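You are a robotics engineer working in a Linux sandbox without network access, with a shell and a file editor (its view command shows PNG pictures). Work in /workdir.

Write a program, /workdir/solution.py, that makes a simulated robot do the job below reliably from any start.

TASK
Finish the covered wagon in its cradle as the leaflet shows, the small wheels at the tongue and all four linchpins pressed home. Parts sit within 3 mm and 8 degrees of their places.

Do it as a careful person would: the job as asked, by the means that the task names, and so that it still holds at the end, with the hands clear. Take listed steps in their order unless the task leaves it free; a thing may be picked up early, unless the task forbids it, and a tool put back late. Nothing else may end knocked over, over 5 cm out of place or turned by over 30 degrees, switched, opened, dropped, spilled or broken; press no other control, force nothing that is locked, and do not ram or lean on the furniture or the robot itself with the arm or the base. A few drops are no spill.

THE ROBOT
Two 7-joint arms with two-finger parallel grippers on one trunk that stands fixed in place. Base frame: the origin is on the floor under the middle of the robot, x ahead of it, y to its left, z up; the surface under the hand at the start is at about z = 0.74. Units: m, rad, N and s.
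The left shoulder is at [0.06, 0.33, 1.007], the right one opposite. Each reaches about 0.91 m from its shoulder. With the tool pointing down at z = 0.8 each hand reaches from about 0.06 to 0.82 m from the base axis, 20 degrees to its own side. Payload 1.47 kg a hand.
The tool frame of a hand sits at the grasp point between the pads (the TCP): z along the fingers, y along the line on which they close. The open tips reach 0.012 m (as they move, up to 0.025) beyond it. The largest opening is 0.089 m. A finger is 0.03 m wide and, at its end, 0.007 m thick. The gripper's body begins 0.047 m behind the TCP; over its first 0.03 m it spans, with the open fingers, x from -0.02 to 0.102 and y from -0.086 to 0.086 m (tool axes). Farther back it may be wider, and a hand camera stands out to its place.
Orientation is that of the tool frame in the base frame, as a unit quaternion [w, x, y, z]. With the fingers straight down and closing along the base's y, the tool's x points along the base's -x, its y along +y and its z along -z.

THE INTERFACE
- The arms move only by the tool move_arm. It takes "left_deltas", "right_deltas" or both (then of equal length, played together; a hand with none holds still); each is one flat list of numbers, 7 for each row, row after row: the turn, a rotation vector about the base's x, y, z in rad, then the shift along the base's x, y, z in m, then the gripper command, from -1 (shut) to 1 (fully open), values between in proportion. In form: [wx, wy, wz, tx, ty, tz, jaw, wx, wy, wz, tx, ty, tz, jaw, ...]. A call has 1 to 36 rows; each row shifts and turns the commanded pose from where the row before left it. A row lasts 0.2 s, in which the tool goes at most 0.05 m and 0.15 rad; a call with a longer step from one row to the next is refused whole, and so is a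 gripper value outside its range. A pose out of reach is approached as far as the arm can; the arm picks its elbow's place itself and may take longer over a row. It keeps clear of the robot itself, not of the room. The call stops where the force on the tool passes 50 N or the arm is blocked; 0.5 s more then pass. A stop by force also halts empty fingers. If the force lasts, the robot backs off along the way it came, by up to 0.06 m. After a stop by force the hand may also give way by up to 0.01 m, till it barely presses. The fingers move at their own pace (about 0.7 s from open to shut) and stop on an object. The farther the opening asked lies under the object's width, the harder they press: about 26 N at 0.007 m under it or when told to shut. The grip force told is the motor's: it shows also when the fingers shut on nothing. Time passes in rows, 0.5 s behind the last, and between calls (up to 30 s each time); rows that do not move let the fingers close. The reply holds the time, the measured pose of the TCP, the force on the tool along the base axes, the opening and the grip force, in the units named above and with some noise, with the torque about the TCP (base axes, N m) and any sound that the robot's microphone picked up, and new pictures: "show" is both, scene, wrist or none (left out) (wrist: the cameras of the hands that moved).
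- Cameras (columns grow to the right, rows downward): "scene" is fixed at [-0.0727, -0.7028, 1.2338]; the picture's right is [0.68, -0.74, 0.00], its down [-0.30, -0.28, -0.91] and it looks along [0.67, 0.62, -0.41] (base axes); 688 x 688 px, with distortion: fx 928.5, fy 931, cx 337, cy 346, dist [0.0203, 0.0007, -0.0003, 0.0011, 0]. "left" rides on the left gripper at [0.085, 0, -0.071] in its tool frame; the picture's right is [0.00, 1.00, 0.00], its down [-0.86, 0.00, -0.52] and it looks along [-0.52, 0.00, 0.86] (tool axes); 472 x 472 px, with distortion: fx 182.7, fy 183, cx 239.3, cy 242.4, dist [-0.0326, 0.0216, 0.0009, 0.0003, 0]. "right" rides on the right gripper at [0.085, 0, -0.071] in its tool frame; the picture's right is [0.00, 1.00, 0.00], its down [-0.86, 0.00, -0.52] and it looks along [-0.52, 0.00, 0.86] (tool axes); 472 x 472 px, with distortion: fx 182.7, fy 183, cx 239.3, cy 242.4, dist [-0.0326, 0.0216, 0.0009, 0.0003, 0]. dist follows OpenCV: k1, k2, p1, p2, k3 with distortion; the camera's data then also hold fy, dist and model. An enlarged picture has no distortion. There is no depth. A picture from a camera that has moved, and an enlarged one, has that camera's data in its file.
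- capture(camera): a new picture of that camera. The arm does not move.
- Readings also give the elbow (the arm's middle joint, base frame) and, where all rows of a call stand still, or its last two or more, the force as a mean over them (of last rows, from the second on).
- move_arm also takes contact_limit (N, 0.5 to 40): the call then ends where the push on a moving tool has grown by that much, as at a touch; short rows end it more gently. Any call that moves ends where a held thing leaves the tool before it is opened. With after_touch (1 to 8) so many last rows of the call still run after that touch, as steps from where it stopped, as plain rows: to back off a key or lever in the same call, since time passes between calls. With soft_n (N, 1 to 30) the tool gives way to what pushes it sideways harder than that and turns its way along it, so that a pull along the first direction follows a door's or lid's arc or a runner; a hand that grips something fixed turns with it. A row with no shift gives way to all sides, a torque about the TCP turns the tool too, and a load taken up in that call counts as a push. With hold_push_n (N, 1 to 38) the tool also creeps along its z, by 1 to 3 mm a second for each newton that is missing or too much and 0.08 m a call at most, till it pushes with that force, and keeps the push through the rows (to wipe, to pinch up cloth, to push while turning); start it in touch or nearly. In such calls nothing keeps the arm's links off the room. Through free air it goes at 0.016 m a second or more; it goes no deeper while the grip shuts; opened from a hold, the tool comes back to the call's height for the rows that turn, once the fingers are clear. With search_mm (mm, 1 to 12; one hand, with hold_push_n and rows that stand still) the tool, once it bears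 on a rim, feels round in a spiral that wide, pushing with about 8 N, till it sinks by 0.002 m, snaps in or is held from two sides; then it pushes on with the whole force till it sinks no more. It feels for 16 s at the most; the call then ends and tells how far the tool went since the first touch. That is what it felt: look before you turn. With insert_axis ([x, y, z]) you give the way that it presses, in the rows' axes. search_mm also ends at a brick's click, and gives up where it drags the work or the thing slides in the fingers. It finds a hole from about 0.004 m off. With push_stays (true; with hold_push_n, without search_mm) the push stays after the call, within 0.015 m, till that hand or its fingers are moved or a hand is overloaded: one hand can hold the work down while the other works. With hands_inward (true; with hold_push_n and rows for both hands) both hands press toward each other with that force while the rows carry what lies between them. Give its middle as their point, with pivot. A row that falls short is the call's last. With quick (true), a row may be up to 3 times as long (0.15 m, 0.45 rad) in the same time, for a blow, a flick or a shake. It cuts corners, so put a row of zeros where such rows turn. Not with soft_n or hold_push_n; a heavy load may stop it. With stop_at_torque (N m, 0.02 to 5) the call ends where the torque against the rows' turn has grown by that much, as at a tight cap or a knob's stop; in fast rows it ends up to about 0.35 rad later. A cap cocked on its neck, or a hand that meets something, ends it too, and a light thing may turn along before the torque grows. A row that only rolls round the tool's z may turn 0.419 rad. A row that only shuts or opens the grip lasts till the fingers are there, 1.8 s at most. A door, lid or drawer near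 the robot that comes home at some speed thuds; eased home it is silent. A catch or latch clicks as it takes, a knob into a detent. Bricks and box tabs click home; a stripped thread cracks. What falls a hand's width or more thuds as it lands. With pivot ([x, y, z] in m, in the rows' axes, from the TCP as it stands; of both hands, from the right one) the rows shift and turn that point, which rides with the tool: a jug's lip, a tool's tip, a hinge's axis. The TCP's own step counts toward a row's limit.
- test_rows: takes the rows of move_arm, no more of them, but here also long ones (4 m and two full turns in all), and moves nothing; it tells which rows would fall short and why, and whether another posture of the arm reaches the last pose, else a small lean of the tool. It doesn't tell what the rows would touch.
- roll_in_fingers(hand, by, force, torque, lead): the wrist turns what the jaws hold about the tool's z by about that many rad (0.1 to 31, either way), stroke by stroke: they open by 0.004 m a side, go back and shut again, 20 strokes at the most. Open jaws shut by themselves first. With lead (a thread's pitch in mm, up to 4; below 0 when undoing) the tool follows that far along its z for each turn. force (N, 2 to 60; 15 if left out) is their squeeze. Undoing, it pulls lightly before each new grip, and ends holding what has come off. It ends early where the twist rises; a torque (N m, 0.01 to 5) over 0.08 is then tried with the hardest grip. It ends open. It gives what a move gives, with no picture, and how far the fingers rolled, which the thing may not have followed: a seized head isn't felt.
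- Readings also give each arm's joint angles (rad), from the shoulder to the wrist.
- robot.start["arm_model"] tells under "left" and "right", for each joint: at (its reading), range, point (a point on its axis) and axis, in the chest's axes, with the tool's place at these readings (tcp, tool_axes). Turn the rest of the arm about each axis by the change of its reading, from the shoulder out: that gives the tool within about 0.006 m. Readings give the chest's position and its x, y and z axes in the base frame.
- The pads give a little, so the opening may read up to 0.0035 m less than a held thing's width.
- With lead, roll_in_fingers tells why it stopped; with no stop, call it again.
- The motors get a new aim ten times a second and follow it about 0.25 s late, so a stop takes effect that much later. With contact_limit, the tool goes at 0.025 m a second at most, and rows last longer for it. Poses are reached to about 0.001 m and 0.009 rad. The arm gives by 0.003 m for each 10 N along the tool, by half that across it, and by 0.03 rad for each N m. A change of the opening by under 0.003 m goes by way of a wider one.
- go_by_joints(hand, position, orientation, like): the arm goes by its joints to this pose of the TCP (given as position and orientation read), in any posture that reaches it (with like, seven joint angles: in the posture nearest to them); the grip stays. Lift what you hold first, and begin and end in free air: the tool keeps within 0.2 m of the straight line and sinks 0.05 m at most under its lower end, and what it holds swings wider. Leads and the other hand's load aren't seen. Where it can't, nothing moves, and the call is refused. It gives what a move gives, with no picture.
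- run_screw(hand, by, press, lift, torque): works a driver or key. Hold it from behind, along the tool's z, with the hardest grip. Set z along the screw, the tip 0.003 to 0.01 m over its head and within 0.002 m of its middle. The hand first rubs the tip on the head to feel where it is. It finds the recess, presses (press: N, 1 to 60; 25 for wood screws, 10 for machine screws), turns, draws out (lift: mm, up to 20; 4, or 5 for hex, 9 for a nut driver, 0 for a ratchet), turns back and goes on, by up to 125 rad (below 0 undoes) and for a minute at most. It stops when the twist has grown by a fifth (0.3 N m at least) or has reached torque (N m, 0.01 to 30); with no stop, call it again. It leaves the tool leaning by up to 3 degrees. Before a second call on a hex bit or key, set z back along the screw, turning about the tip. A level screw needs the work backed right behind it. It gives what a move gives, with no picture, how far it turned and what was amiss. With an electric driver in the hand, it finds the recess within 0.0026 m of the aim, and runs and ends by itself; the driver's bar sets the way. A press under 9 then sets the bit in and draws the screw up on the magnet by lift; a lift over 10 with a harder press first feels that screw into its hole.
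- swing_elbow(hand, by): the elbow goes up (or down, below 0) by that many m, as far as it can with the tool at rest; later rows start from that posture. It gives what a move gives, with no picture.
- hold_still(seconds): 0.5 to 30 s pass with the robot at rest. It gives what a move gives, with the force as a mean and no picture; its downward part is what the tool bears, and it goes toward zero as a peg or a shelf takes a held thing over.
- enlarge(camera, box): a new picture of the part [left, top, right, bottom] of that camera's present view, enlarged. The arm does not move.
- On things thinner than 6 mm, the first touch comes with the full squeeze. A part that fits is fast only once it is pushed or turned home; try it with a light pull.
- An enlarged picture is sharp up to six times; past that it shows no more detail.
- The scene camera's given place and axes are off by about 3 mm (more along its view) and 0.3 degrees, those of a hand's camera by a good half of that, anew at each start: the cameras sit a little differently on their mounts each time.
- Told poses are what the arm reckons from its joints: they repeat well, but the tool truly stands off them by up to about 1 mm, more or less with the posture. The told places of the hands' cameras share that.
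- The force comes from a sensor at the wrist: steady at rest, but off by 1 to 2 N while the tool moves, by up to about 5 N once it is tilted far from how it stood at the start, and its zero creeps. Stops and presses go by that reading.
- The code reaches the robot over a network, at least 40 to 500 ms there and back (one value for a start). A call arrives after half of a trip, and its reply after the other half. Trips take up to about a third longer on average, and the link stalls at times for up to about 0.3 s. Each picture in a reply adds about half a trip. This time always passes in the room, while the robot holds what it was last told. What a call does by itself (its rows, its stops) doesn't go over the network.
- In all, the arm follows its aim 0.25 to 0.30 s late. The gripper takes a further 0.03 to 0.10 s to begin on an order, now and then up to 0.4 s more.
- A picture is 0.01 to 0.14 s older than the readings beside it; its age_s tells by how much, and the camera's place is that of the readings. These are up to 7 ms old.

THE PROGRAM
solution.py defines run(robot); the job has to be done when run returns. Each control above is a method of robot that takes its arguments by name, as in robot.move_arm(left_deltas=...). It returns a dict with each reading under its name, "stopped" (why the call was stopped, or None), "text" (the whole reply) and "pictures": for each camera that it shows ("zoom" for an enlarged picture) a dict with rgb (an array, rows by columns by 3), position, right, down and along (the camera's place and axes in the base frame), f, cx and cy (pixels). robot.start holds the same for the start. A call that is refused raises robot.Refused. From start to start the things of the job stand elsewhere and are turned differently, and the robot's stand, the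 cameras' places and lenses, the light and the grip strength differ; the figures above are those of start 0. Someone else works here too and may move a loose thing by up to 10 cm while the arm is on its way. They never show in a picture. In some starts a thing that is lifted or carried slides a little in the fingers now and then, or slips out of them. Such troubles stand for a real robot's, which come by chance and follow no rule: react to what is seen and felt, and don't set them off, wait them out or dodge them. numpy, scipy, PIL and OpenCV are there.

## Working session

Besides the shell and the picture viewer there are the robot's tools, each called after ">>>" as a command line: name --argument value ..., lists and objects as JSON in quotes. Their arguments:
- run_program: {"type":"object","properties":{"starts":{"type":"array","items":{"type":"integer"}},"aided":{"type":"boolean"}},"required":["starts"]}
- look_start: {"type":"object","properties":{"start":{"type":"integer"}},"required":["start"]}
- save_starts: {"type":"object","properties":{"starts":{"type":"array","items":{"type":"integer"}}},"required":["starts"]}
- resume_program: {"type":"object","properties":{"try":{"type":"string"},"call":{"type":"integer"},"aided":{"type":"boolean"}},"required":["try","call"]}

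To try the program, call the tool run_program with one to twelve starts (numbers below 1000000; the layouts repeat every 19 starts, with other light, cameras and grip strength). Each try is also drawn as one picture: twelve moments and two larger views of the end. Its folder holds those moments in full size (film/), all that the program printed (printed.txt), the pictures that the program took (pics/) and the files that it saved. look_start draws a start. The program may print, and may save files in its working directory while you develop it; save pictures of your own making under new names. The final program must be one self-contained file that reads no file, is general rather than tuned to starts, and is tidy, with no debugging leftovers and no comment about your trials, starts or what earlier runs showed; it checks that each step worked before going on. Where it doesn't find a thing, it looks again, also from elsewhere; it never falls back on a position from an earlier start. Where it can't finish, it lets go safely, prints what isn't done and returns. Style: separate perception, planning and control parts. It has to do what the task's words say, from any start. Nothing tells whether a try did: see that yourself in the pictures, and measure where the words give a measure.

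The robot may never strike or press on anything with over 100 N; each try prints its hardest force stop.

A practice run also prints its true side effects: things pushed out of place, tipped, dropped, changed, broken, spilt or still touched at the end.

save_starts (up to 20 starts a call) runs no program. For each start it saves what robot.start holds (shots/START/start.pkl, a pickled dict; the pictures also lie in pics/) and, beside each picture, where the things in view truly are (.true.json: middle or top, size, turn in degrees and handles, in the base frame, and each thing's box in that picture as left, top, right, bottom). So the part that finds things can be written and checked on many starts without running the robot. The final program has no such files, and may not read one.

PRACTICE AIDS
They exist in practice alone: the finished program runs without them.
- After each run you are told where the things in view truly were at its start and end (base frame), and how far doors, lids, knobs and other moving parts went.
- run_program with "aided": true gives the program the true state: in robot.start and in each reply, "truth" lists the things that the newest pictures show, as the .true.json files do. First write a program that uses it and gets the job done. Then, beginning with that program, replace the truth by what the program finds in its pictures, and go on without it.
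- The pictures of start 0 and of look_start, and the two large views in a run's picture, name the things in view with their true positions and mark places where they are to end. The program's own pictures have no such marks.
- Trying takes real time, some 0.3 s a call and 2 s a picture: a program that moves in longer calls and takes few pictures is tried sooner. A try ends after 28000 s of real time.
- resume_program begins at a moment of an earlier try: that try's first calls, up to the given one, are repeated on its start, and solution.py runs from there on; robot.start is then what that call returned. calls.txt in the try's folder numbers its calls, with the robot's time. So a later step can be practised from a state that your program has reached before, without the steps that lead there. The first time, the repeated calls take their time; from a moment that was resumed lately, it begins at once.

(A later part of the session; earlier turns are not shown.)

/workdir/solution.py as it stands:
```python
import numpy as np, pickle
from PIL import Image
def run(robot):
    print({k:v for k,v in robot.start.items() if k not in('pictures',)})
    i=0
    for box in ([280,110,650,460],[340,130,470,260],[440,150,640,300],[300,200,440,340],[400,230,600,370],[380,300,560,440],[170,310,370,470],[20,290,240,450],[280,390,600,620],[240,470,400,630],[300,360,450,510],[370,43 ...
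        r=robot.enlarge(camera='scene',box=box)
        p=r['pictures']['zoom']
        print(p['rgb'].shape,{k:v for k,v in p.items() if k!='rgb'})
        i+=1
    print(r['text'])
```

```bash
mkdir -p /workdir/dev; cd /workdir/dev; cat > xlib.py <<'E'
import numpy as np, pickle, os, time
from scipy.spatial.transform import Rotation as Rot
np.set_printoptions(precision=4,suppress=True,linewidth=160)
DOWN=np.diag([-1.,1.,-1.])
def Rz(a): return Rot.from_rotvec([0,0,a]).as_matrix()
def Ry(a): return Rot.from_rotvec([0,a,0]).as_matrix()
def Rx(a): return Rot.from_rotvec([a,0,0]).as_matrix()
D=np.radians
def tip(w): return 0.012+np.sqrt(0.055**2-(w/2-0.009)**2)-0.04204
class X:
    def __init__(s,robot):
        s.r=robot; s.last=robot.start; s.n=0
        s.jaw={h:(robot.start[h+'_grip_width']/0.0889*2-1 if robot.start[h+'_finger_force']<3 else -1) for h in('left','right')}
        s.jaw={h:float(np.clip(v,-1,1)) for h,v in s.jaw.items()}
        s.pics=[]
    def pose(s,h):
        q=s.last[h+'_orientation']
        return np.array(s.last[h+'_position']),Rot.from_quat([q[1],q[2],q[3],q[0]]).as_matrix()
    def up(s,r):
        if 'left_position' in r: s.last=r
        return r
    def say(s,h,tag=''):
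        r=s.last;p,R=s.pose(h)
        ex=[l for l in r['text'].split('\n') if not l.startswith(('left_','right_','chest','time_s'))]
        print(tag,'t',r['time_s'],p,'F',r[h+'_force'],'T',r[h+'_torque'],'w',r[h+'_grip_width'],r[h+'_finger_force'],r['stopped'],ex)
    def go(s,h,p=None,R=None,w=None,step=0.045,still=0,**kw):
        p0,R0=s.pose(h)
        if p is None:p=p0
        if R is None:R=R0
        if w is not None: s.jaw[h]=float(np.clip(w/0.0889*2-1,-1,1))
        rv=Rot.from_matrix(R@R0.T).as_rotvec(); d=np.array(p)-p0
        n=int(max(1,np.ceil(np.linalg.norm(d)/step),np.ceil(np.linalg.norm(rv)/0.14)))
        rows=[list(rv/n)+list(d/n)+[s.jaw[h]]]*n+[[0]*6+[s.jaw[h]]]*still
        for i in range(0,len(rows),36):
            r=s.up(s.r.move_arm(**{h+'_deltas':[float(v) for row in rows[i:i+36] for v in row]},**kw))
            if r['stopped']: print('STOP',r['stopped']);break
        return r
    def by(s,h,d,n=1,still=0,**kw):
        rows=[[0,0,0]+list(np.array(d)/n)+[s.jaw[h]]]*n+[[0]*6+[s.jaw[h]]]*still
        return s.up(s.r.move_arm(**{h+'_deltas':[float(v) for row in rows for v in row]},**kw))
    def grip(s,h,w):
        s.jaw[h]=float(np.clip(w/0.0889*2-1,-1,1))
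        return s.by(h,[0,0,0])
    def camera(s,h):
        if h=='scene':
            c=s.r.start['pictures'].get('scene') or s.scene
            return c
        c=dict(s.r.start['pictures'].get(h) or dict(f=182.7,cx=239.3,cy=242.4))
        p,R=s.pose(h)
        c.update(position=p+R@[0.085,0,-0.071],right=R@[0,1,0],down=R@[-.856,0,-.517],along=R@[-.517,0,.856])
        return c
    def zoom(s,h,pt,size,tag=''):
        c=s.camera(h); d=np.array(pt)-c['position']; z=d@c['along']
        u=c['f']*(d@c['right'])/z+c['cx']; v=c['f']*(d@c['down'])/z+c['cy']; r=c['f']*size/z/2
        W=688 if h=='scene' else 472
        r=min(r,W/2-1); u=np.clip(u,r,W-r); v=np.clip(v,r,W-r)
        o=s.r.enlarge(camera=h,box=[int(u-r),int(v-r),int(u+r),int(v+r)])
        z=o['pictures']['zoom']; s.keep(z,h,tag,o); return z
    def snap(s,h,tag=''):
        o=s.r.capture(camera=h); s.keep(o['pictures'][h],h,tag,o)
    def keep(s,z,h,tag,o):
        z=dict(z); z.update(hand=h,tag=tag,truth=o.get('truth'),pose=s.pose(h) if h!='scene' else None)
        pickle.dump(z,open(f'v{s.n:03d}.pkl','wb')); print('pic',s.n,tag,z['f']); s.n+=1
    def view(s,h,pt,yaw,lean=0,dist=0.17,off=12):
        R=Rz(D(yaw))@Ry(D(-lean))@DOWN
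        a=D(31-off); ray=R@np.array([-np.sin(a),0,np.cos(a)])
        cam=np.array(pt)-ray*dist
        p=cam-R@[0.085,0,-0.071]
        s.go(h,p,R); return p
def things(r,name): return [t for t in r['truth'] if t['name']==name]
E
cat > e1.py <<'E'
def run(robot):
    x=X(robot)
    print(os.getcwd(), os.path.exists('/workdir/dev/xlib.py'))
    x.go('left',[0.35,0.35,1.1]); x.say('left')
    h='right'
    b=np.array([0.55,-0.035,0.81])
    for yaw,lean,off in ((0,-10,21),(0,20,0),(60,15,0),(90,20,0),(-50,10,0)):
        p=x.view(h,b,yaw,lean,0.2,off); x.say(h,p)
        x.snap(h,'full')
        x.zoom(h,b,0.23,'wagon')
        x.zoom(h,b+[-0.055,-0.02,0],0.11,'front')
        x.zoom(h,b+[0.055,-0.02,0],0.11,'rear')
    print(x.last.keys())
    o=robot.capture(camera='right');print(o.keys(),o['text'])
E
cat xlib.py e1.py > ../solution.py
```

```text
(no output)
```

>>> run_program --starts '[0]' --aided true

```text
start 0: the program ran to its end; ended at 26 s after 27 calls; force stops 0; side effects: none; picture: runs/003_start0/film.png
truly, at the start (base frame, m): small wagon wheel middle [0.51, 0.147, 0.772], turned 2.0 degrees; large wagon wheel middle [0.6, 0.148, 0.777], turned -180.0 degrees; water barrel middle [0.587, 0.063, 0.754], turned -171.0 degrees; wagon seat middle [0.391, 0.085, 0.758], turned 42.0 degrees; small wagon wheel middle [0.482, -0.21, 0.772], turned -2.0 degrees; large wagon wheel middle [0.572, -0.21, 0.777], turned -180.0 degrees; water barrel middle [0.427, -0.171, 0.754], turned 66.0 degrees; wagon hood middle [0.375, -0.275, 0.77], turned 95.0 degrees; linchpin middle [0.507, 0.186, 0.762], turned -128.0 degrees; linchpin middle [0.557, 0.275, 0.755], turned -12.0 degrees; linchpin middle [0.482, -0.289, 0.762], turned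 135.0 degrees; linchpin middle [0.632, -0.363, 0.753], turned 52.0 degrees; wagon body middle [0.539, -0.035, 0.803], turned -90.0 degrees; wagon cradle middle [0.55, -0.035, 0.781], turned -90.0 degrees; hood and wheel board middle [0.53, -0.28, 0.753], turned -90.0 degrees; seat and wheel board middle [0.557, 0.218, 0.753], turned -89.0 degrees
truly, at the end (base frame, m): small wagon wheel middle [0.51, 0.147, 0.772], turned 2.0 degrees; large wagon wheel middle [0.6, 0.148, 0.777], turned -180.0 degrees; water barrel middle [0.587, 0.063, 0.754], turned -171.0 degrees; wagon seat middle [0.391, 0.085, 0.758], turned 42.0 degrees; small wagon wheel middle [0.482, -0.21, 0.772], turned -2.0 degrees; large wagon wheel middle [0.572, -0.21, 0.777], turned -180.0 degrees; water barrel middle [0.427, -0.171, 0.754], turned 66.0 degrees; wagon hood middle [0.375, -0.275, 0.77], turned 95.0 degrees; linchpin middle [0.507, 0.186, 0.762], turned -128.0 degrees; linchpin middle [0.557, 0.275, 0.755], turned -12.0 degrees; linchpin middle [0.482, -0.289, 0.762], turned 135.0 degrees; linchpin middle [0.632, -0.363, 0.753], turned 52.0 degrees; wagon body middle [0.539, -0.035, 0.803], turned -90.0 degrees; wagon cradle middle [0.55, -0.035, 0.781], turned -90.0 degrees; seat and wheel board middle [0.557, 0.218, 0.753], turned -89.0 degrees; wagon leaflet middle [0.809, -0.079, 0.873], turned -98.0 degrees
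.1056] F [0.4, -0.3, -0.9] T [0.05, 0.05, 0.0] w 0.0889 0.1 stopped in row 3 (left hand): the arm was blocked (forearm on something outside); the commanded pose is now the measured one ["left joints allow a turn about the tool's z of: [1.745, -6.283]", 'the left forearm leant on something, up to 38 N', 'stops so far: 1', 'stopped in row 3 (left hand): the arm was blocked (forearm on something outside); the commanded pose is now the measured one']
[ 0.6214 -0.035   0.9253] t 4.8 [ 0.6212 -0.0351  0.9265] F [0.2, -0.1, -0.1] T [0.01, 0.03, 0.01] w 0.0889 0.2 None ["right joints allow a turn about the tool's z of: [6.109, -0.175]", 'stops so far: 1']
pic 0 full 182.7
pic 1 wagon 380.4
pic 2 front 714.2
pic 3 rear 882.1
[ 0.4987 -0.035   0.8982] t 9.0 [ 0.4992 -0.0344  0.8978] F [0.0, -0.2, 0.2] T [0.03, 0.01, 0.01] w 0.0889 0.2 None ["right joints allow a turn about the tool's z of: [6.283, -0.698]", 'stops so far: 1']
pic 4 full 182.7
pic 5 wagon 403.1
pic 6 front 660.3
pic 7 rear 1032.7
[ 0.5283 -0.0726  0.9024] t 15.2 [ 0.5292 -0.073   0.9027] F [0.2, -0.4, -0.4] T [0.06, 0.02, 0.04] w 0.0889 0.0 None ["right joints allow a turn about the tool's z of: [6.283, 0.0]", 'stops so far: 1']
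pic 8 full 182.7
pic 9 wagon 405.1
pic 10 front 711.3
pic 11 rear 879.9
[ 0.55   -0.0863  0.8982] t 18.1 [ 0.5324 -0.0759  0.9009] F [0.3, 0.0, -0.2] T [0.01, 0.04, 0.02] w 0.0889 0.0 None ['right hand out of reach, approached as far as the arm can: row 2 (row 2: joint 7 at its end (1 is at the shoulder); short by 0.006 m and 0.122 rad)', "right joints allow a turn about the tool's z of: [6.109, 0.0]", 'stops so far: 1']
pic 12 full 182.7
pic 13 wagon 403.1
pic 14 front 717.6
pic 15 rear 852.9
[ 0.5274 -0.0081  0.9058] t 23.6 [ 0.5288 -0.0086  0.9057] F [-0.1, 0.0, 0.1] T [0.01, -0.01, 0.01] w 0.0889 0.0 None ["right joints allow a turn about the tool's z of: [3.84, -2.094]", 'stops so far: 1']
pic 16 full 182.7
pic 17 wagon 403.1
pic 18 front 788.2
pic 19 rear 984.7
dict_keys(['stopped', 'text', 'time_s', 'left_position', 'left_orientation', 'left_force', 'left_torque', 'left_grip_width', 'left_finger_force', 'left_joint angles', 'left_elbow', 'right_position', 'right_orientation', 'right_force', 'right_torque', 'right_grip_width', 'right_finger_force', 'right_joint angles', 'right_elbow', "right joints allow a turn about the tool's z of", 'chest position', 'chest axes', 'stops so far', 'truth', 'pictures'])
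dict_keys(['stopped', 'text', 'taken', 'truth', 'pictures']) taken
```

View /workdir/runs/003_start0/film.png

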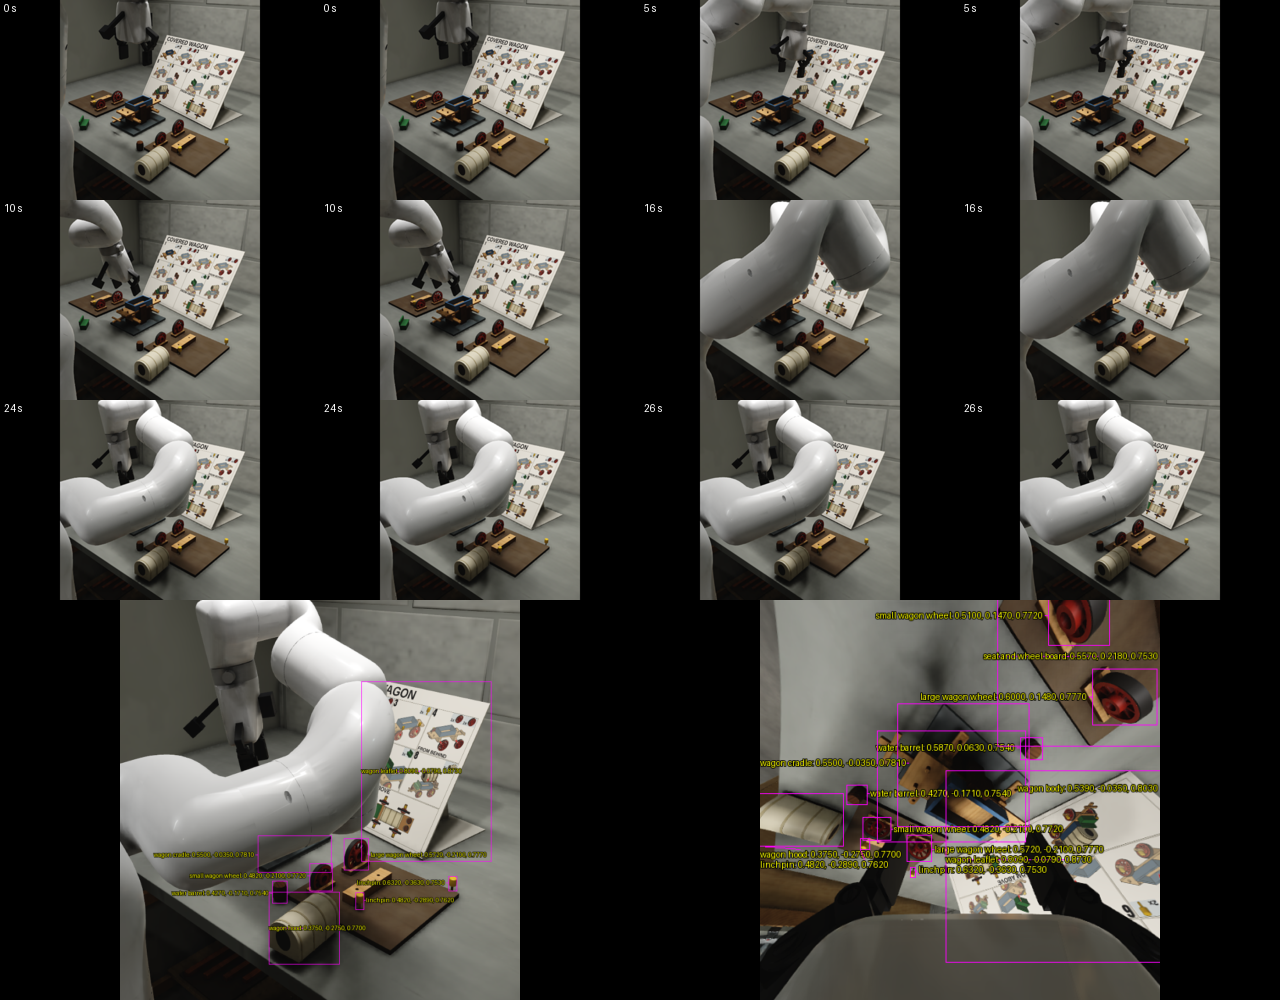

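```bash
cd /workdir/runs/003_start0; head -c 900 printed.txt; ls; head -5 calls.txt
```

```text
/workdir/runs/003_start0 True
STOP stopped in row 3 (left hand): the arm was blocked (forearm on something outside); the commanded pose is now the measured one
 t 1.9 [0.3502 0.2059 1.1056] F [0.4, -0.3, -0.9] T [0.05, 0.05, 0.0] w 0.0889 0.1 stopped in row 3 (left hand): the arm was blocked (forearm on something outside); the commanded pose is now the measured one ["left joints allow a turn about the tool's z of: [1.745, -6.283]", 'the left forearm leant on something, up to 38 N', 'stops so far: 1', 'stopped in row 3 (left hand): the arm was blocked (forearm on something outside); the commanded pose is now the measured one']
[ 0.6214 -0.035   0.9253] t 4.8 [ 0.6212 -0.0351  0.9265] F [0.2, -0.1, -0.1] T [0.01, 0.03, 0.01] w 0.0889 0.2 None ["right joints allow a turn about the tool's z of: [6.109, -0.175]", 'stops so far: 1']
pic 0 full 182.7
pic 1 wagon 380.4
pic 2 front 714.2
pic 3 recalls.txt
film
film.png
pics
printed.txt
solution.py
v000.pkl
v001.pkl
v002.pkl
v003.pkl
v004.pkl
v005.pkl
v006.pkl
v007.pkl
v008.pkl
v009.pkl
v010.pkl
v011.pkl
v012.pkl
v013.pkl
v014.pkl
v015.pkl
v016.pkl
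v017.pkl
v018.pkl
v019.pkl
1 1.9 s move_arm
2 4.8 s move_arm
3 5.1 s capture
4 5.5 s enlarge
5 5.9 s enlarge
```

```bash
cd /workdir/dev; cat > mont.py <<'E'
import sys,pickle,cv2,numpy as np
def load(run,i): return pickle.load(open(f'/workdir/runs/{run}/v{i:03d}.pkl','rb'))
def mont(ims,cols,out='/tmp/m.png',size=472):
    ims=[cv2.resize(i,(size,size),interpolation=cv2.INTER_AREA if i.shape[0]>size else cv2.INTER_CUBIC) for i in ims]
    while len(ims)%cols: ims.append(ims[0]*0)
    cv2.imwrite(out,np.vstack([np.hstack(ims[i:i+cols]) for i in range(0,len(ims),cols)])[:,:,::-1])
if __name__=='__main__':
    run=sys.argv[1];cols=int(sys.argv[2]);ims=[]
    for i in sys.argv[3:]:
        im=load(run,int(i))['rgb'].copy(); cv2.putText(im,i,(4,16),0,0.6,(255,0,255),2); ims.append(im)
    mont(ims,cols)
E
python3 mont.py 003_start0 3 1 2 3 5 6 7 13 14 15
```

```text
(no output)
```

View /tmp/m.png

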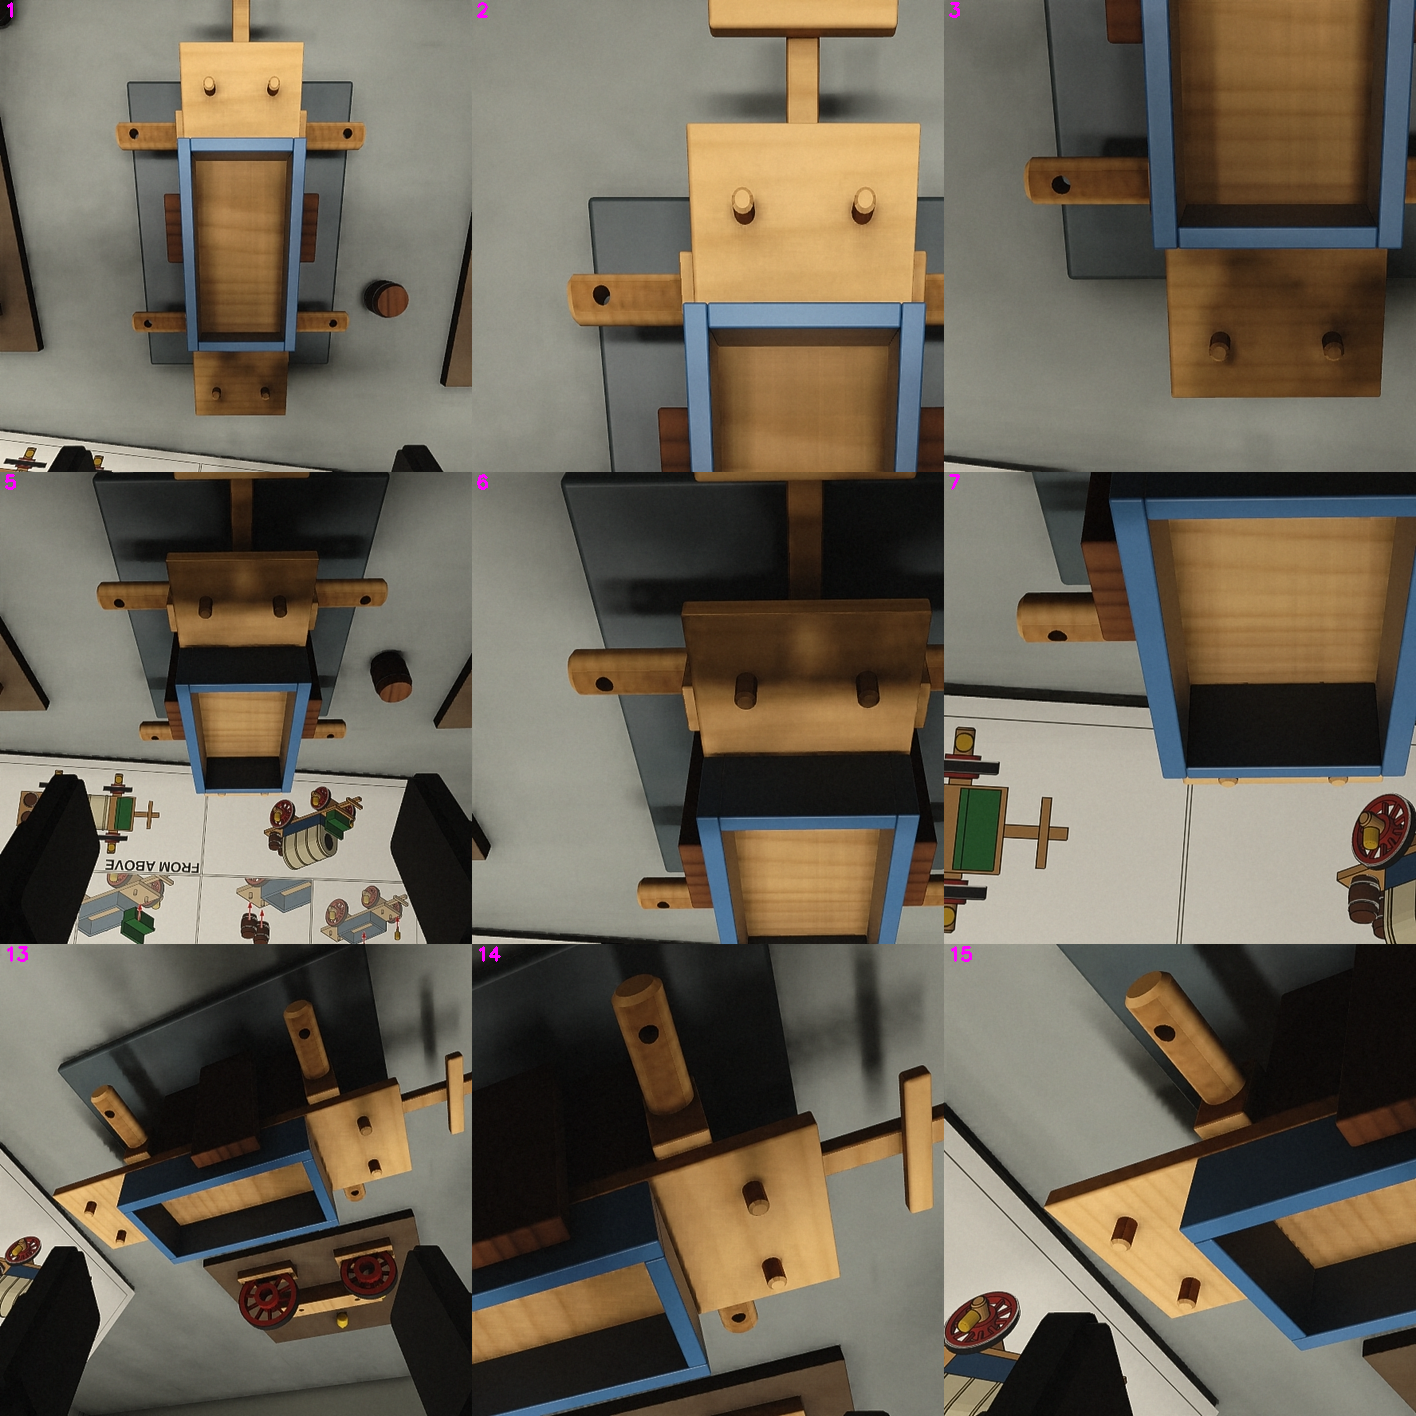

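```bash
cd /workdir/dev; cat > topview.py <<'E'
import pickle,cv2,numpy as np,sys
def proj(c,P):
    d=P-np.array(c['position']);z=d@np.array(c['along']);x=d@np.array(c['right'])/z;y=d@np.array(c['down'])/z
    if 'dist' in c:
        k1,k2,p1,p2,k3=c['dist'];r=x*x+y*y;g=1+k1*r+k2*r*r+k3*r**3
        x,y=x*g+2*p1*x*y+p2*(r+2*x*x),y*g+p1*(r+2*y*y)+2*p2*x*y
    return np.where(z>0,c['f']*x+c['cx'],-9),c.get('fy',c['f'])*y+c['cy']
def top(c,z=0.74,res=0.003):
    xs=np.arange(1.2,-0.2,-res);ys=np.arange(1.0,-1.0,-res)
    X,Y=np.meshgrid(xs,ys,indexing='ij');u,v=proj(c,np.dstack([X,Y,X*0+z]))
    im=cv2.remap(c['rgb'],u.astype('f4'),v.astype('f4'),cv2.INTER_LINEAR)
    for y in np.arange(-0.9,1,0.1):
        j=int((1.0-y)/res);cv2.line(im,(j,0),(j,8),(255,0,255));cv2.putText(im,f'{y:.1f}',(j-12,20),0,0.35,(255,0,255))
        for x in np.arange(0,1.2,0.1): cv2.circle(im,(j,int((1.2-x)/res)),1,(255,0,255),-1)
    for x in np.arange(0,1.2,0.1): cv2.putText(im,f'{x:.1f}',(0,int((1.2-x)/res)+4),0,0.35,(255,0,255))
    return im
if __name__=='__main__':
    L=lambda s,c:pickle.load(open(f'../shots/{s}/start.pkl','rb'))['pictures'][c]
    ims=[top(L(4,'scene')),top(L(0,'left')),top(L(4,'scene'),0.86),top(L(7,'left'))]
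    cv2.imwrite('/tmp/m.png',np.vstack([np.hstack(ims[:2]),np.hstack(ims[2:])])[:,:,::-1])
E
python3 topview.py; python3 -c "
import pickle
for s in range(19):
    st=pickle.load(open(f'../shots/{s}/start.pkl','rb'));print(s,st['left_elbow'],st['left_joint angles'],st['right_elbow'],st['right_joint angles'], st['pictures']['left']['f'],st['pictures']['right']['f'],st['pictures']['left']['rgb'].shape,st['pictures']['scene']['f'])
"
```

```text
0 [0.0119, 0.4279, 1.284] [0.96, -0.539, -0.337, 2.105, -0.169, 1.552, -2.47] [0.0942, -0.4048, 1.2931] [1.477, -0.358, -0.89, 2.053, -0.284, 1.328, -2.456] 182.7 182.7 (472, 472, 3) 928.5
1 [-0.03, 0.3689, 1.2879] [0.426, -0.513, 0.033, 2.089, 0.017, 1.566, -2.688] [0.0279, -0.4169, 1.29] [1.012, -0.476, -0.365, 2.105, -0.166, 1.487, -2.44] 182.7 182.7 (472, 472, 3) 772.4
2 [0.014, 0.4252, 1.2849] [0.84, -0.499, -0.592, 2.168, -0.274, 1.405, -2.787] [0.0619, -0.325, 1.3051] [0.639, -0.162, 0.061, 1.918, 0.01, 1.386, -2.443] 182.7 182.7 (472, 472, 3) 710.5
3 [0.0271, 0.409, 1.292] [0.894, -0.438, -0.476, 2.194, -0.201, 1.347, -2.639] [0.038, -0.4009, 1.2949] [1.021, -0.412, -0.356, 2.021, -0.14, 1.513, -2.438] 182.7 182.7 (472, 472, 3) 762.1
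4 [0.004, 0.422, 1.284] [0.888, -0.539, -0.284, 2.063, -0.147, 1.597, -2.503] [0.052, -0.337, 1.3041] [0.674, -0.211, -0.007, 1.817, -0.005, 1.534, -2.473] 182.7 182.7 (472, 472, 3) 337.2
5 [0.011, 0.3721, 1.2979] [0.649, -0.394, -0.073, 2.049, -0.026, 1.485, -2.56] [0.0202, -0.459, 1.272] [1.108, -0.627, -0.428, 2.072, -0.248, 1.649, -2.407] 182.7 182.7 (472, 472, 3) 928.5
6 [-0.011, 0.1991, 1.265] [-0.887, -0.667, 0.569, 2.182, 0.34, 1.548, 2.712] [0.0551, -0.3331, 1.305] [0.668, -0.197, 0.005, 1.822, 0.002, 1.517, -2.468] 182.7 182.7 (472, 472, 3) 770.6
7 [-0.0331, 0.358, 1.288] [0.267, -0.51, -0.044, 2.227, -0.023, 1.424, -2.909] [0.046, -0.359, 1.303] [0.841, -0.278, -0.176, 1.991, -0.047, 1.426, -2.463] 182.7 182.7 (472, 472, 3) 681.3
8 [0.002, 0.4301, 1.2821] [0.909, -0.562, -0.307, 2.128, -0.164, 1.553, -2.492] [0.141, -0.385, 1.2878] [-0.454, 0.161, -0.267, 1.422, 0.042, 1.564, 2.424] 182.7 182.7 (472, 472, 3) 773.2
9 [0.1479, 0.0879, 1.156] [-1.77, -1.162, 0.819, 1.934, 0.845, 2.032, 2.238] [0.0549, -0.3311, 1.3051] [0.639, -0.192, 0.037, 1.834, 0.007, 1.499, -2.468] 182.7 182.7 (472, 472, 3) 928.5
10 [0.041, 0.4672, 1.2711] [1.197, -0.611, -0.66, 2.075, -0.36, 1.573, -2.512] [0.0551, -0.3331, 1.3051] [0.674, -0.197, 0.007, 1.873, 0.0, 1.466, -2.463] 182.7 182.7 (472, 472, 3) 707.9
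11 [0.0339, 0.3899, 1.297] [0.836, -0.372, -0.414, 2.168, -0.15, 1.318, -2.655] [0.0769, -0.349, 1.304] [1.004, -0.18, -0.478, 1.967, -0.086, 1.335, -2.59] 182.7 182.7 (472, 472, 3) 928.5
12 [0.013, 0.3679, 1.2991] [0.628, -0.38, -0.054, 1.991, -0.021, 1.531, -2.562] [0.038, -0.3969, 1.2961] [1.007, -0.398, -0.339, 1.953, -0.129, 1.567, -2.447] 182.7 182.7 (472, 472, 3) 775.6
13 [0.031, 0.362, 1.301] [0.468, -0.307, -0.297, 2.129, -0.093, 1.309, -2.934] [0.0769, -0.325, 1.3041] [0.625, -0.12, -0.112, 1.934, -0.014, 1.328, -2.627] 182.7 182.7 (472, 472, 3) 928.5
14 [0.0149, 0.3591, 1.3] [0.459, -0.358, -0.117, 1.906, -0.04, 1.59, -2.791] [0.045, -0.354, 1.3031] [0.784, -0.267, -0.122, 1.957, -0.033, 1.449, -2.473] 182.7 182.7 (472, 472, 3) 928.5
15 [0.2029, 0.1171, 1.1587] [1.166, 1.105, -2.011, 1.819, 0.991, 1.831, 2.304] [0.0769, -0.33, 1.3039] [0.728, -0.133, -0.211, 1.916, -0.028, 1.353, -2.618] 182.7 182.7 (472, 472, 3) 647.9
16 [-0.0021, 0.367, 1.2961] [0.442, -0.421, -0.127, 2.042, -0.052, 1.518, -2.815] [0.0518, -0.342, 1.3039] [0.737, -0.223, -0.079, 1.775, -0.016, 1.588, -2.477] 182.7 182.7 (472, 472, 3) 928.5
17 [-0.005, 0.45, 1.2719] [0.89, -0.625, -0.504, 2.232, -0.288, 1.477, -2.642] [0.0761, -0.343, 1.3041] [0.922, -0.166, -0.407, 2.007, -0.068, 1.288, -2.602] 182.7 182.7 (472, 472, 3) 662.9
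18 [-0.0119, 0.417, 1.2818] [0.775, -0.562, -0.222, 2.039, -0.119, 1.653, -2.566] [0.0368, -0.407, 1.294] [1.042, -0.431, -0.377, 2.086, -0.155, 1.461, -2.428] 182.7 182.7 (472, 472, 3) 711.2
```

View /tmp/m.png

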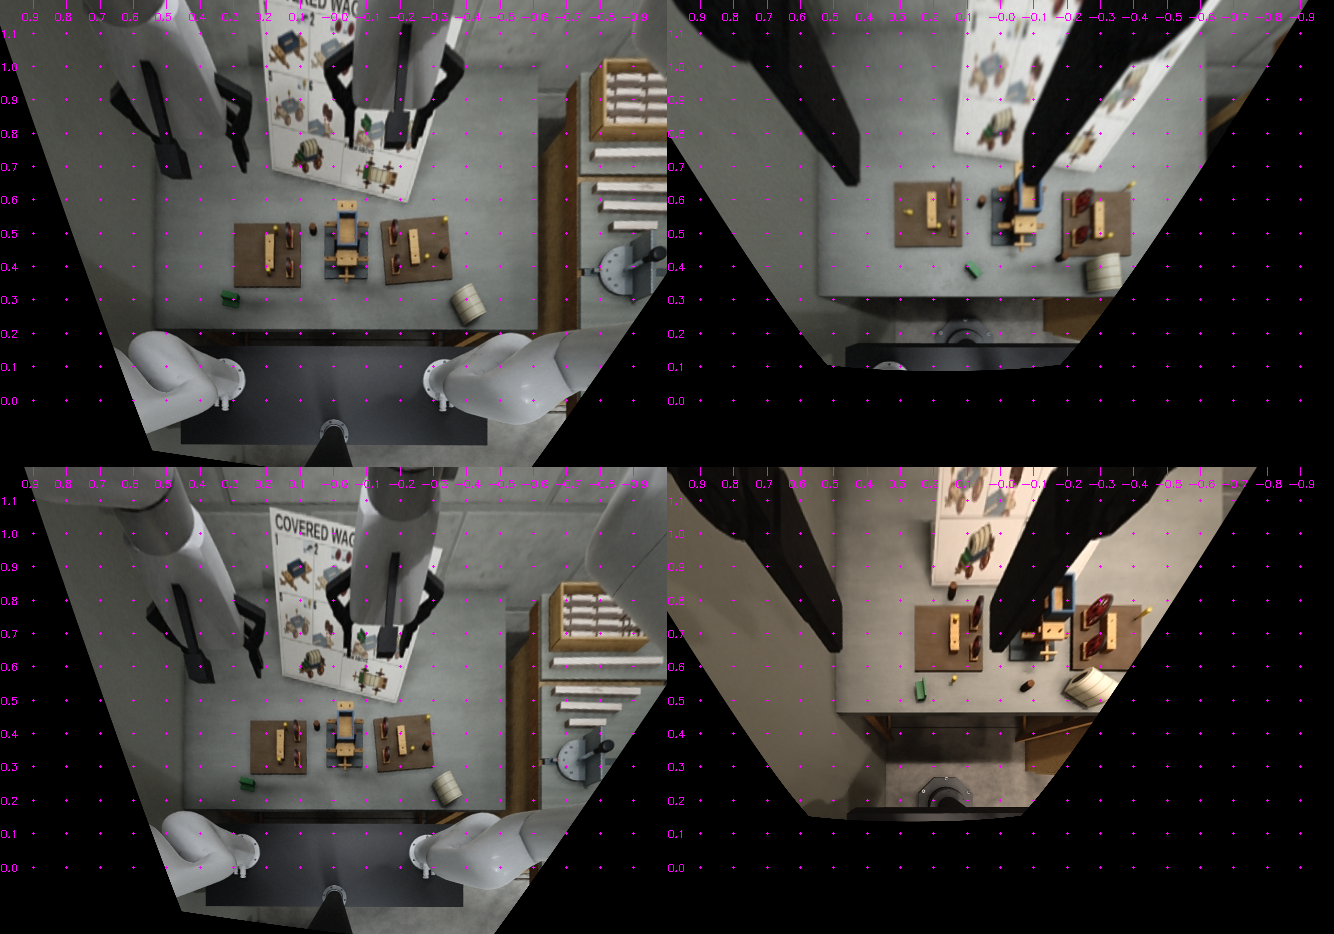

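```bash
cd /workdir/dev; cat > kin0.py <<'E'
class Kin:
    def __init__(s,start,h):
        m=start['arm_model'][h]; C=np.array(start['chest position'])
        s.at=np.array(m['at']); s.pt=np.array(m['point'])+C; s.ax=np.array(m['axis']); s.ax/=np.linalg.norm(s.ax,axis=1)[:,None]
        s.tcp=np.array(m['tcp'])+C; s.R=Rot.from_matrix(np.array(m['tool_axes']).T).as_matrix(); s.lim=np.array(m['range']); s.side=1 if h=='left' else -1
    def fk(s,q):
        R=np.eye(3);t=np.zeros(3);P=[];A=[]
        for i in range(7):
            P.append(R@s.pt[i]+t);A.append(R@s.ax[i])
            Q=Rot.from_rotvec(s.ax[i]*(q[i]-s.at[i])).as_matrix()
            t=t+R@(s.pt[i]-Q@s.pt[i]);R=R@Q
        return R@s.tcp+t,R@s.R,np.array(P),np.array(A)
    def swivel(s,q):
        p,R,P,A=s.fk(q);u=P[4]-P[0];u/=np.linalg.norm(u);e=P[3]-P[0];e-=u*(e@u)
        up=np.array([0,0,1.])-u*u[2];up/=np.linalg.norm(up);out=np.cross(up,u)*s.side
        return np.arctan2(e@out,e@up)
    def ik(s,p,R,sw,q0):
        q=np.array(q0,float)
        def err(q):
            a,B,_,_=s.fk(q);return np.r_[p-a,Rot.from_matrix(R@B.T).as_rotvec()*0.3,(sw-s.swivel(q))*0.1]
        for i in range(100):
            e=err(q)
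            if np.abs(e).max()<1e-5:break
            J=np.array([(e-err(q+1e-5*np.eye(7)[k]))/1e-5 for k in range(7)]).T
            d=np.linalg.solve(J.T@J+1e-5*np.eye(7),J.T@e);q+=d*min(1,0.3/np.abs(d).max())
        return q,np.abs(e).max()
def quat(R):
    q=Rot.from_matrix(R).as_quat();return [float(q[3]),float(q[0]),float(q[1]),float(q[2])]
E
cat > e2.py <<'E'
def run(robot):
    x=X(robot);K={h:Kin(robot.start,h) for h in('left','right')}
    def log(h,tag):
        q=x.last[h+'_joint angles'];print(tag,x.last['time_s'],x.pose(h)[0],np.array(q),'sw %.0f'%np.degrees(K[h].swivel(q)),x.last[h+'_elbow'],x.last['stopped'] or '')
    def joints(h,p,R,sw):
        q,e=K[h].ik(np.array(p),R,sw,x.last[h+'_joint angles']);print('want',q,e)
        try: r=x.up(robot.go_by_joints(hand=h,position=list(map(float,p)),orientation=quat(R),like=list(map(float,q))))
        except robot.Refused as e: print('REF',e)
        log(h,'joints')
    h='left';log(h,'start')
    joints(h,[0.35,0.3,1.1],Rz(D(60))@DOWN,D(-10))
    h='right';log(h,'start')
    R=Rz(D(-90))@DOWN
    joints(h,[0.45,-0.2,1.0],R,0)
    x.by(h,[0,0,0],5);log(h,'still5')
    x.by(h,[0,0,0],20);log(h,'still20')
    x.by(h,[0,0,-0.001],1);log(h,'1mm')
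    x.by(h,[0,0,-0.01],1);log(h,'10mm')
    x.by(h,[0,0,-0.01],10);log(h,'10mm slow')
    x.by(h,[0,0,-0.05],2);log(h,'50mm')
    x.by(h,[0,0,0.05],10);log(h,'50mm slow')
    for i in range(4):
        x.by(h,[0,0,-0.05*(-1)**i],2);log(h,'50mm')
    for yaw in(-45,0,-90,-135,-180,-225,-270,-225,-135):
        x.go(h,[0.45,-0.2,1.0],Rz(D(yaw))@DOWN);log(h,f'yaw{yaw}')
    for p in([0.45,-0.4,1.0],[0.6,-0.4,1.0],[0.6,-0.1,1.0],[0.45,-0.0,1.0],[0.3,-0.1,1.0],[0.3,-0.35,1.0]):
        x.go(h,p);log(h,'p')
    for s in(-0.03,0.03,0.05):
        r=x.up(robot.swing_elbow(hand=h,by=s));log(h,f'swing{s}')
    joints(h,[0.45,-0.3,1.0],R,D(-25))
    for i in range(4):
        x.by(h,[0,0,-0.05*(-1)**i],2);log(h,'50mm')
    x.by(h,[0,0,-0.02],2,contact_limit=5);log(h,'contact')
    x.by(h,[0,0,0.02],2,soft_n=5);log(h,'soft')
    print(robot.test_rows(right_deltas=[0,0,0,0.5,0,0,1]))
E
cat xlib.py kin0.py e2.py > ../solution.py
```

```text
(no output)
```

>>> run_program --starts '[0]'

```text
start 0: the program ran to its end; ended at 74 s after 39 calls; force stops 0; side effects: none; picture: runs/004_start0/film.png
truly, at the start (base frame, m): small wagon wheel middle [0.51, 0.147, 0.772], turned 2.0 degrees; large wagon wheel middle [0.6, 0.148, 0.777], turned -180.0 degrees; water barrel middle [0.587, 0.063, 0.754], turned -171.0 degrees; wagon seat middle [0.391, 0.085, 0.758], turned 42.0 degrees; small wagon wheel middle [0.482, -0.21, 0.772], turned -2.0 degrees; large wagon wheel middle [0.572, -0.21, 0.777], turned -180.0 degrees; water barrel middle [0.427, -0.171, 0.754], turned 66.0 degrees; wagon hood middle [0.375, -0.275, 0.77], turned 95.0 degrees; linchpin middle [0.507, 0.186, 0.762], turned -128.0 degrees; linchpin middle [0.557, 0.275, 0.755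], turned -12.0 degrees; linchpin middle [0.482, -0.289, 0.762], turned 135.0 degrees; linchpin middle [0.632, -0.363, 0.753], turned 52.0 degrees; wagon body middle [0.539, -0.035, 0.803], turned -90.0 degrees; wagon cradle middle [0.55, -0.035, 0.781], turned -90.0 degrees; hood and wheel board middle [0.53, -0.28, 0.753], turned -90.0 degrees; seat and wheel board middle [0.557, 0.218, 0.753], turned -89.0 degrees
truly, at the end (base frame, m): small wagon wheel middle [0.51, 0.147, 0.772], turned 2.0 degrees; large wagon wheel middle [0.6, 0.148, 0.777], turned -180.0 degrees; water barrel middle [0.587, 0.063, 0.754], turned -171.0 degrees; wagon seat middle [0.391, 0.085, 0.758], turned 42.0 degrees; small wagon wheel middle [0.482, -0.21, 0.772], turned -2.0 degrees; large wagon wheel middle [0.572, -0.21, 0.777], turned -180.0 degrees; water barrel middle [0.427, -0.171, 0.754], turned 66.0 degrees; wagon hood middle [0.375, -0.275, 0.77], turned 95.0 degrees; linchpin middle [0.507, 0.186, 0.762], turned -128.0 degrees; linchpin middle [0.557, 0.275, 0.755], turned -12.0 degrees; linchpin middle [0.482, -0.289, 0.762], turned 135.0 degrees; linchpin middle [0.632, -0.363, 0.753], turned 52.0 degrees; hood and wheel board middle [0.53, -0.28, 0.753], turned -90.0 degrees; wagon body middle [0.539, -0.035, 0.803], turned -90.0 degrees; wagon cradle middle [0.55, -0.035, 0.781], turned -90.0 degrees; seat and wheel board middle [0.557, 0.218, 0.753], turned -89.0 degrees
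 1.052] sw -3 [0.0452, -0.319, 1.3038] 
yaw-135 46.1 [ 0.4503 -0.1991  1.0004] [ 0.223 -0.213  0.093  2.169  0.019  1.187 -0.48 ] sw -1 [0.048, -0.328, 1.304] 
p 47.9 [ 0.4491 -0.4008  0.9994] [ 0.038 -0.272 -0.197  2.222 -0.058  1.189 -0.916] sw 4 [0.0308, -0.341, 1.3032] 
p 49.7 [ 0.6006 -0.3998  0.9993] [ 0.04   0.243 -0.192  1.649  0.045  1.258 -0.942] sw -3 [0.1809, -0.3351, 1.2791] 
p 51.9 [ 0.5999 -0.0996  1.0005] [ 0.387  0.393  0.023  1.429 -0.01   1.323 -0.37 ] sw 1 [0.2081, -0.2681, 1.2582] 
p 53.6 [ 0.4497 -0.0013  1.0007] [ 0.565  0.115  0.143  1.805 -0.021  1.223 -0.066] sw 1 [0.1281, -0.2781, 1.292] 
p 56.0 [ 0.3004 -0.0984  1.0009] [ 0.648 -0.489  0.099  2.402  0.051  1.229 -0.065] sw -4 [-0.0161, -0.381, 1.29] 
p 58.1 [ 0.2995 -0.3507  0.9998] [ 0.391 -0.916 -0.344  2.615 -0.271  1.421 -0.564] sw 28 [-0.12, -0.4241, 1.2249] 
swing-0.03 59.5 [ 0.2999 -0.3502  0.9998] [ 0.677 -1.018 -0.518  2.597 -0.436  1.504 -0.365] sw 45 [-0.0987, -0.4909, 1.2] 
swing0.03 60.8 [ 0.2998 -0.3501  0.9998] [ 0.393 -0.915 -0.34   2.615 -0.272  1.421 -0.56 ] sw 27 [-0.1201, -0.423, 1.225] 
swing0.05 62.1 [ 0.2997 -0.3501  0.9997] [ 0.284 -0.89  -0.265  2.62  -0.209  1.4   -0.632] sw 21 [-0.1243, -0.3982, 1.2309] 
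want [-0.9242 -0.4638  0.8579  2.224   0.3642  1.2543 -1.8106] 3.8902939780705026e-07
joints 65.2 [ 0.4498 -0.3003  0.9998] [-0.852 -0.428  0.801  2.225  0.325  1.241 -1.778] sw -22 [0.03, -0.239, 1.2889] 
50mm 66.5 [ 0.4494 -0.2994  0.9502] [-0.841 -0.377  0.846  2.335  0.316  1.084 -1.756] sw -19 [0.039, -0.2481, 1.2918] 
50mm 67.7 [ 0.4493 -0.3001  1.    ] [-0.846 -0.433  0.799  2.229  0.323  1.237 -1.775] sw -22 [0.0291, -0.2379, 1.2881] 
50mm 68.9 [ 0.4494 -0.2995  0.9503] [-0.838 -0.375  0.843  2.335  0.314  1.084 -1.754] sw -19 [0.0389, -0.2481, 1.292] 
50mm 70.3 [ 0.4491 -0.3005  1.0001] [-0.843 -0.431  0.794  2.231  0.319  1.239 -1.775] sw -22 [0.029, -0.2389, 1.2892] 
contact 72.0 [ 0.4497 -0.3005  0.9801] [-0.84  -0.41   0.812  2.272  0.318  1.178 -1.766] sw -21 [0.0332, -0.2419, 1.2899] 
soft 73.2 [ 0.4498 -0.3     1.0001] [-0.829 -0.422  0.787  2.229  0.311  1.236 -1.765] sw -21 [0.0289, -0.2409, 1.2892] 
{'stopped': None, 'text': 'right hand would fall short: row 1 (row 1: the arm is stretched; short by 0.212 m and 0.0 rad; no clear posture reaches the last pose from here)', 'right hand would fall short': 'row 1 (row 1: the arm is stretched; short by 0.212 m and 0.0 rad; no clear posture reaches the last pose from here)', 'pictures': {}}
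```

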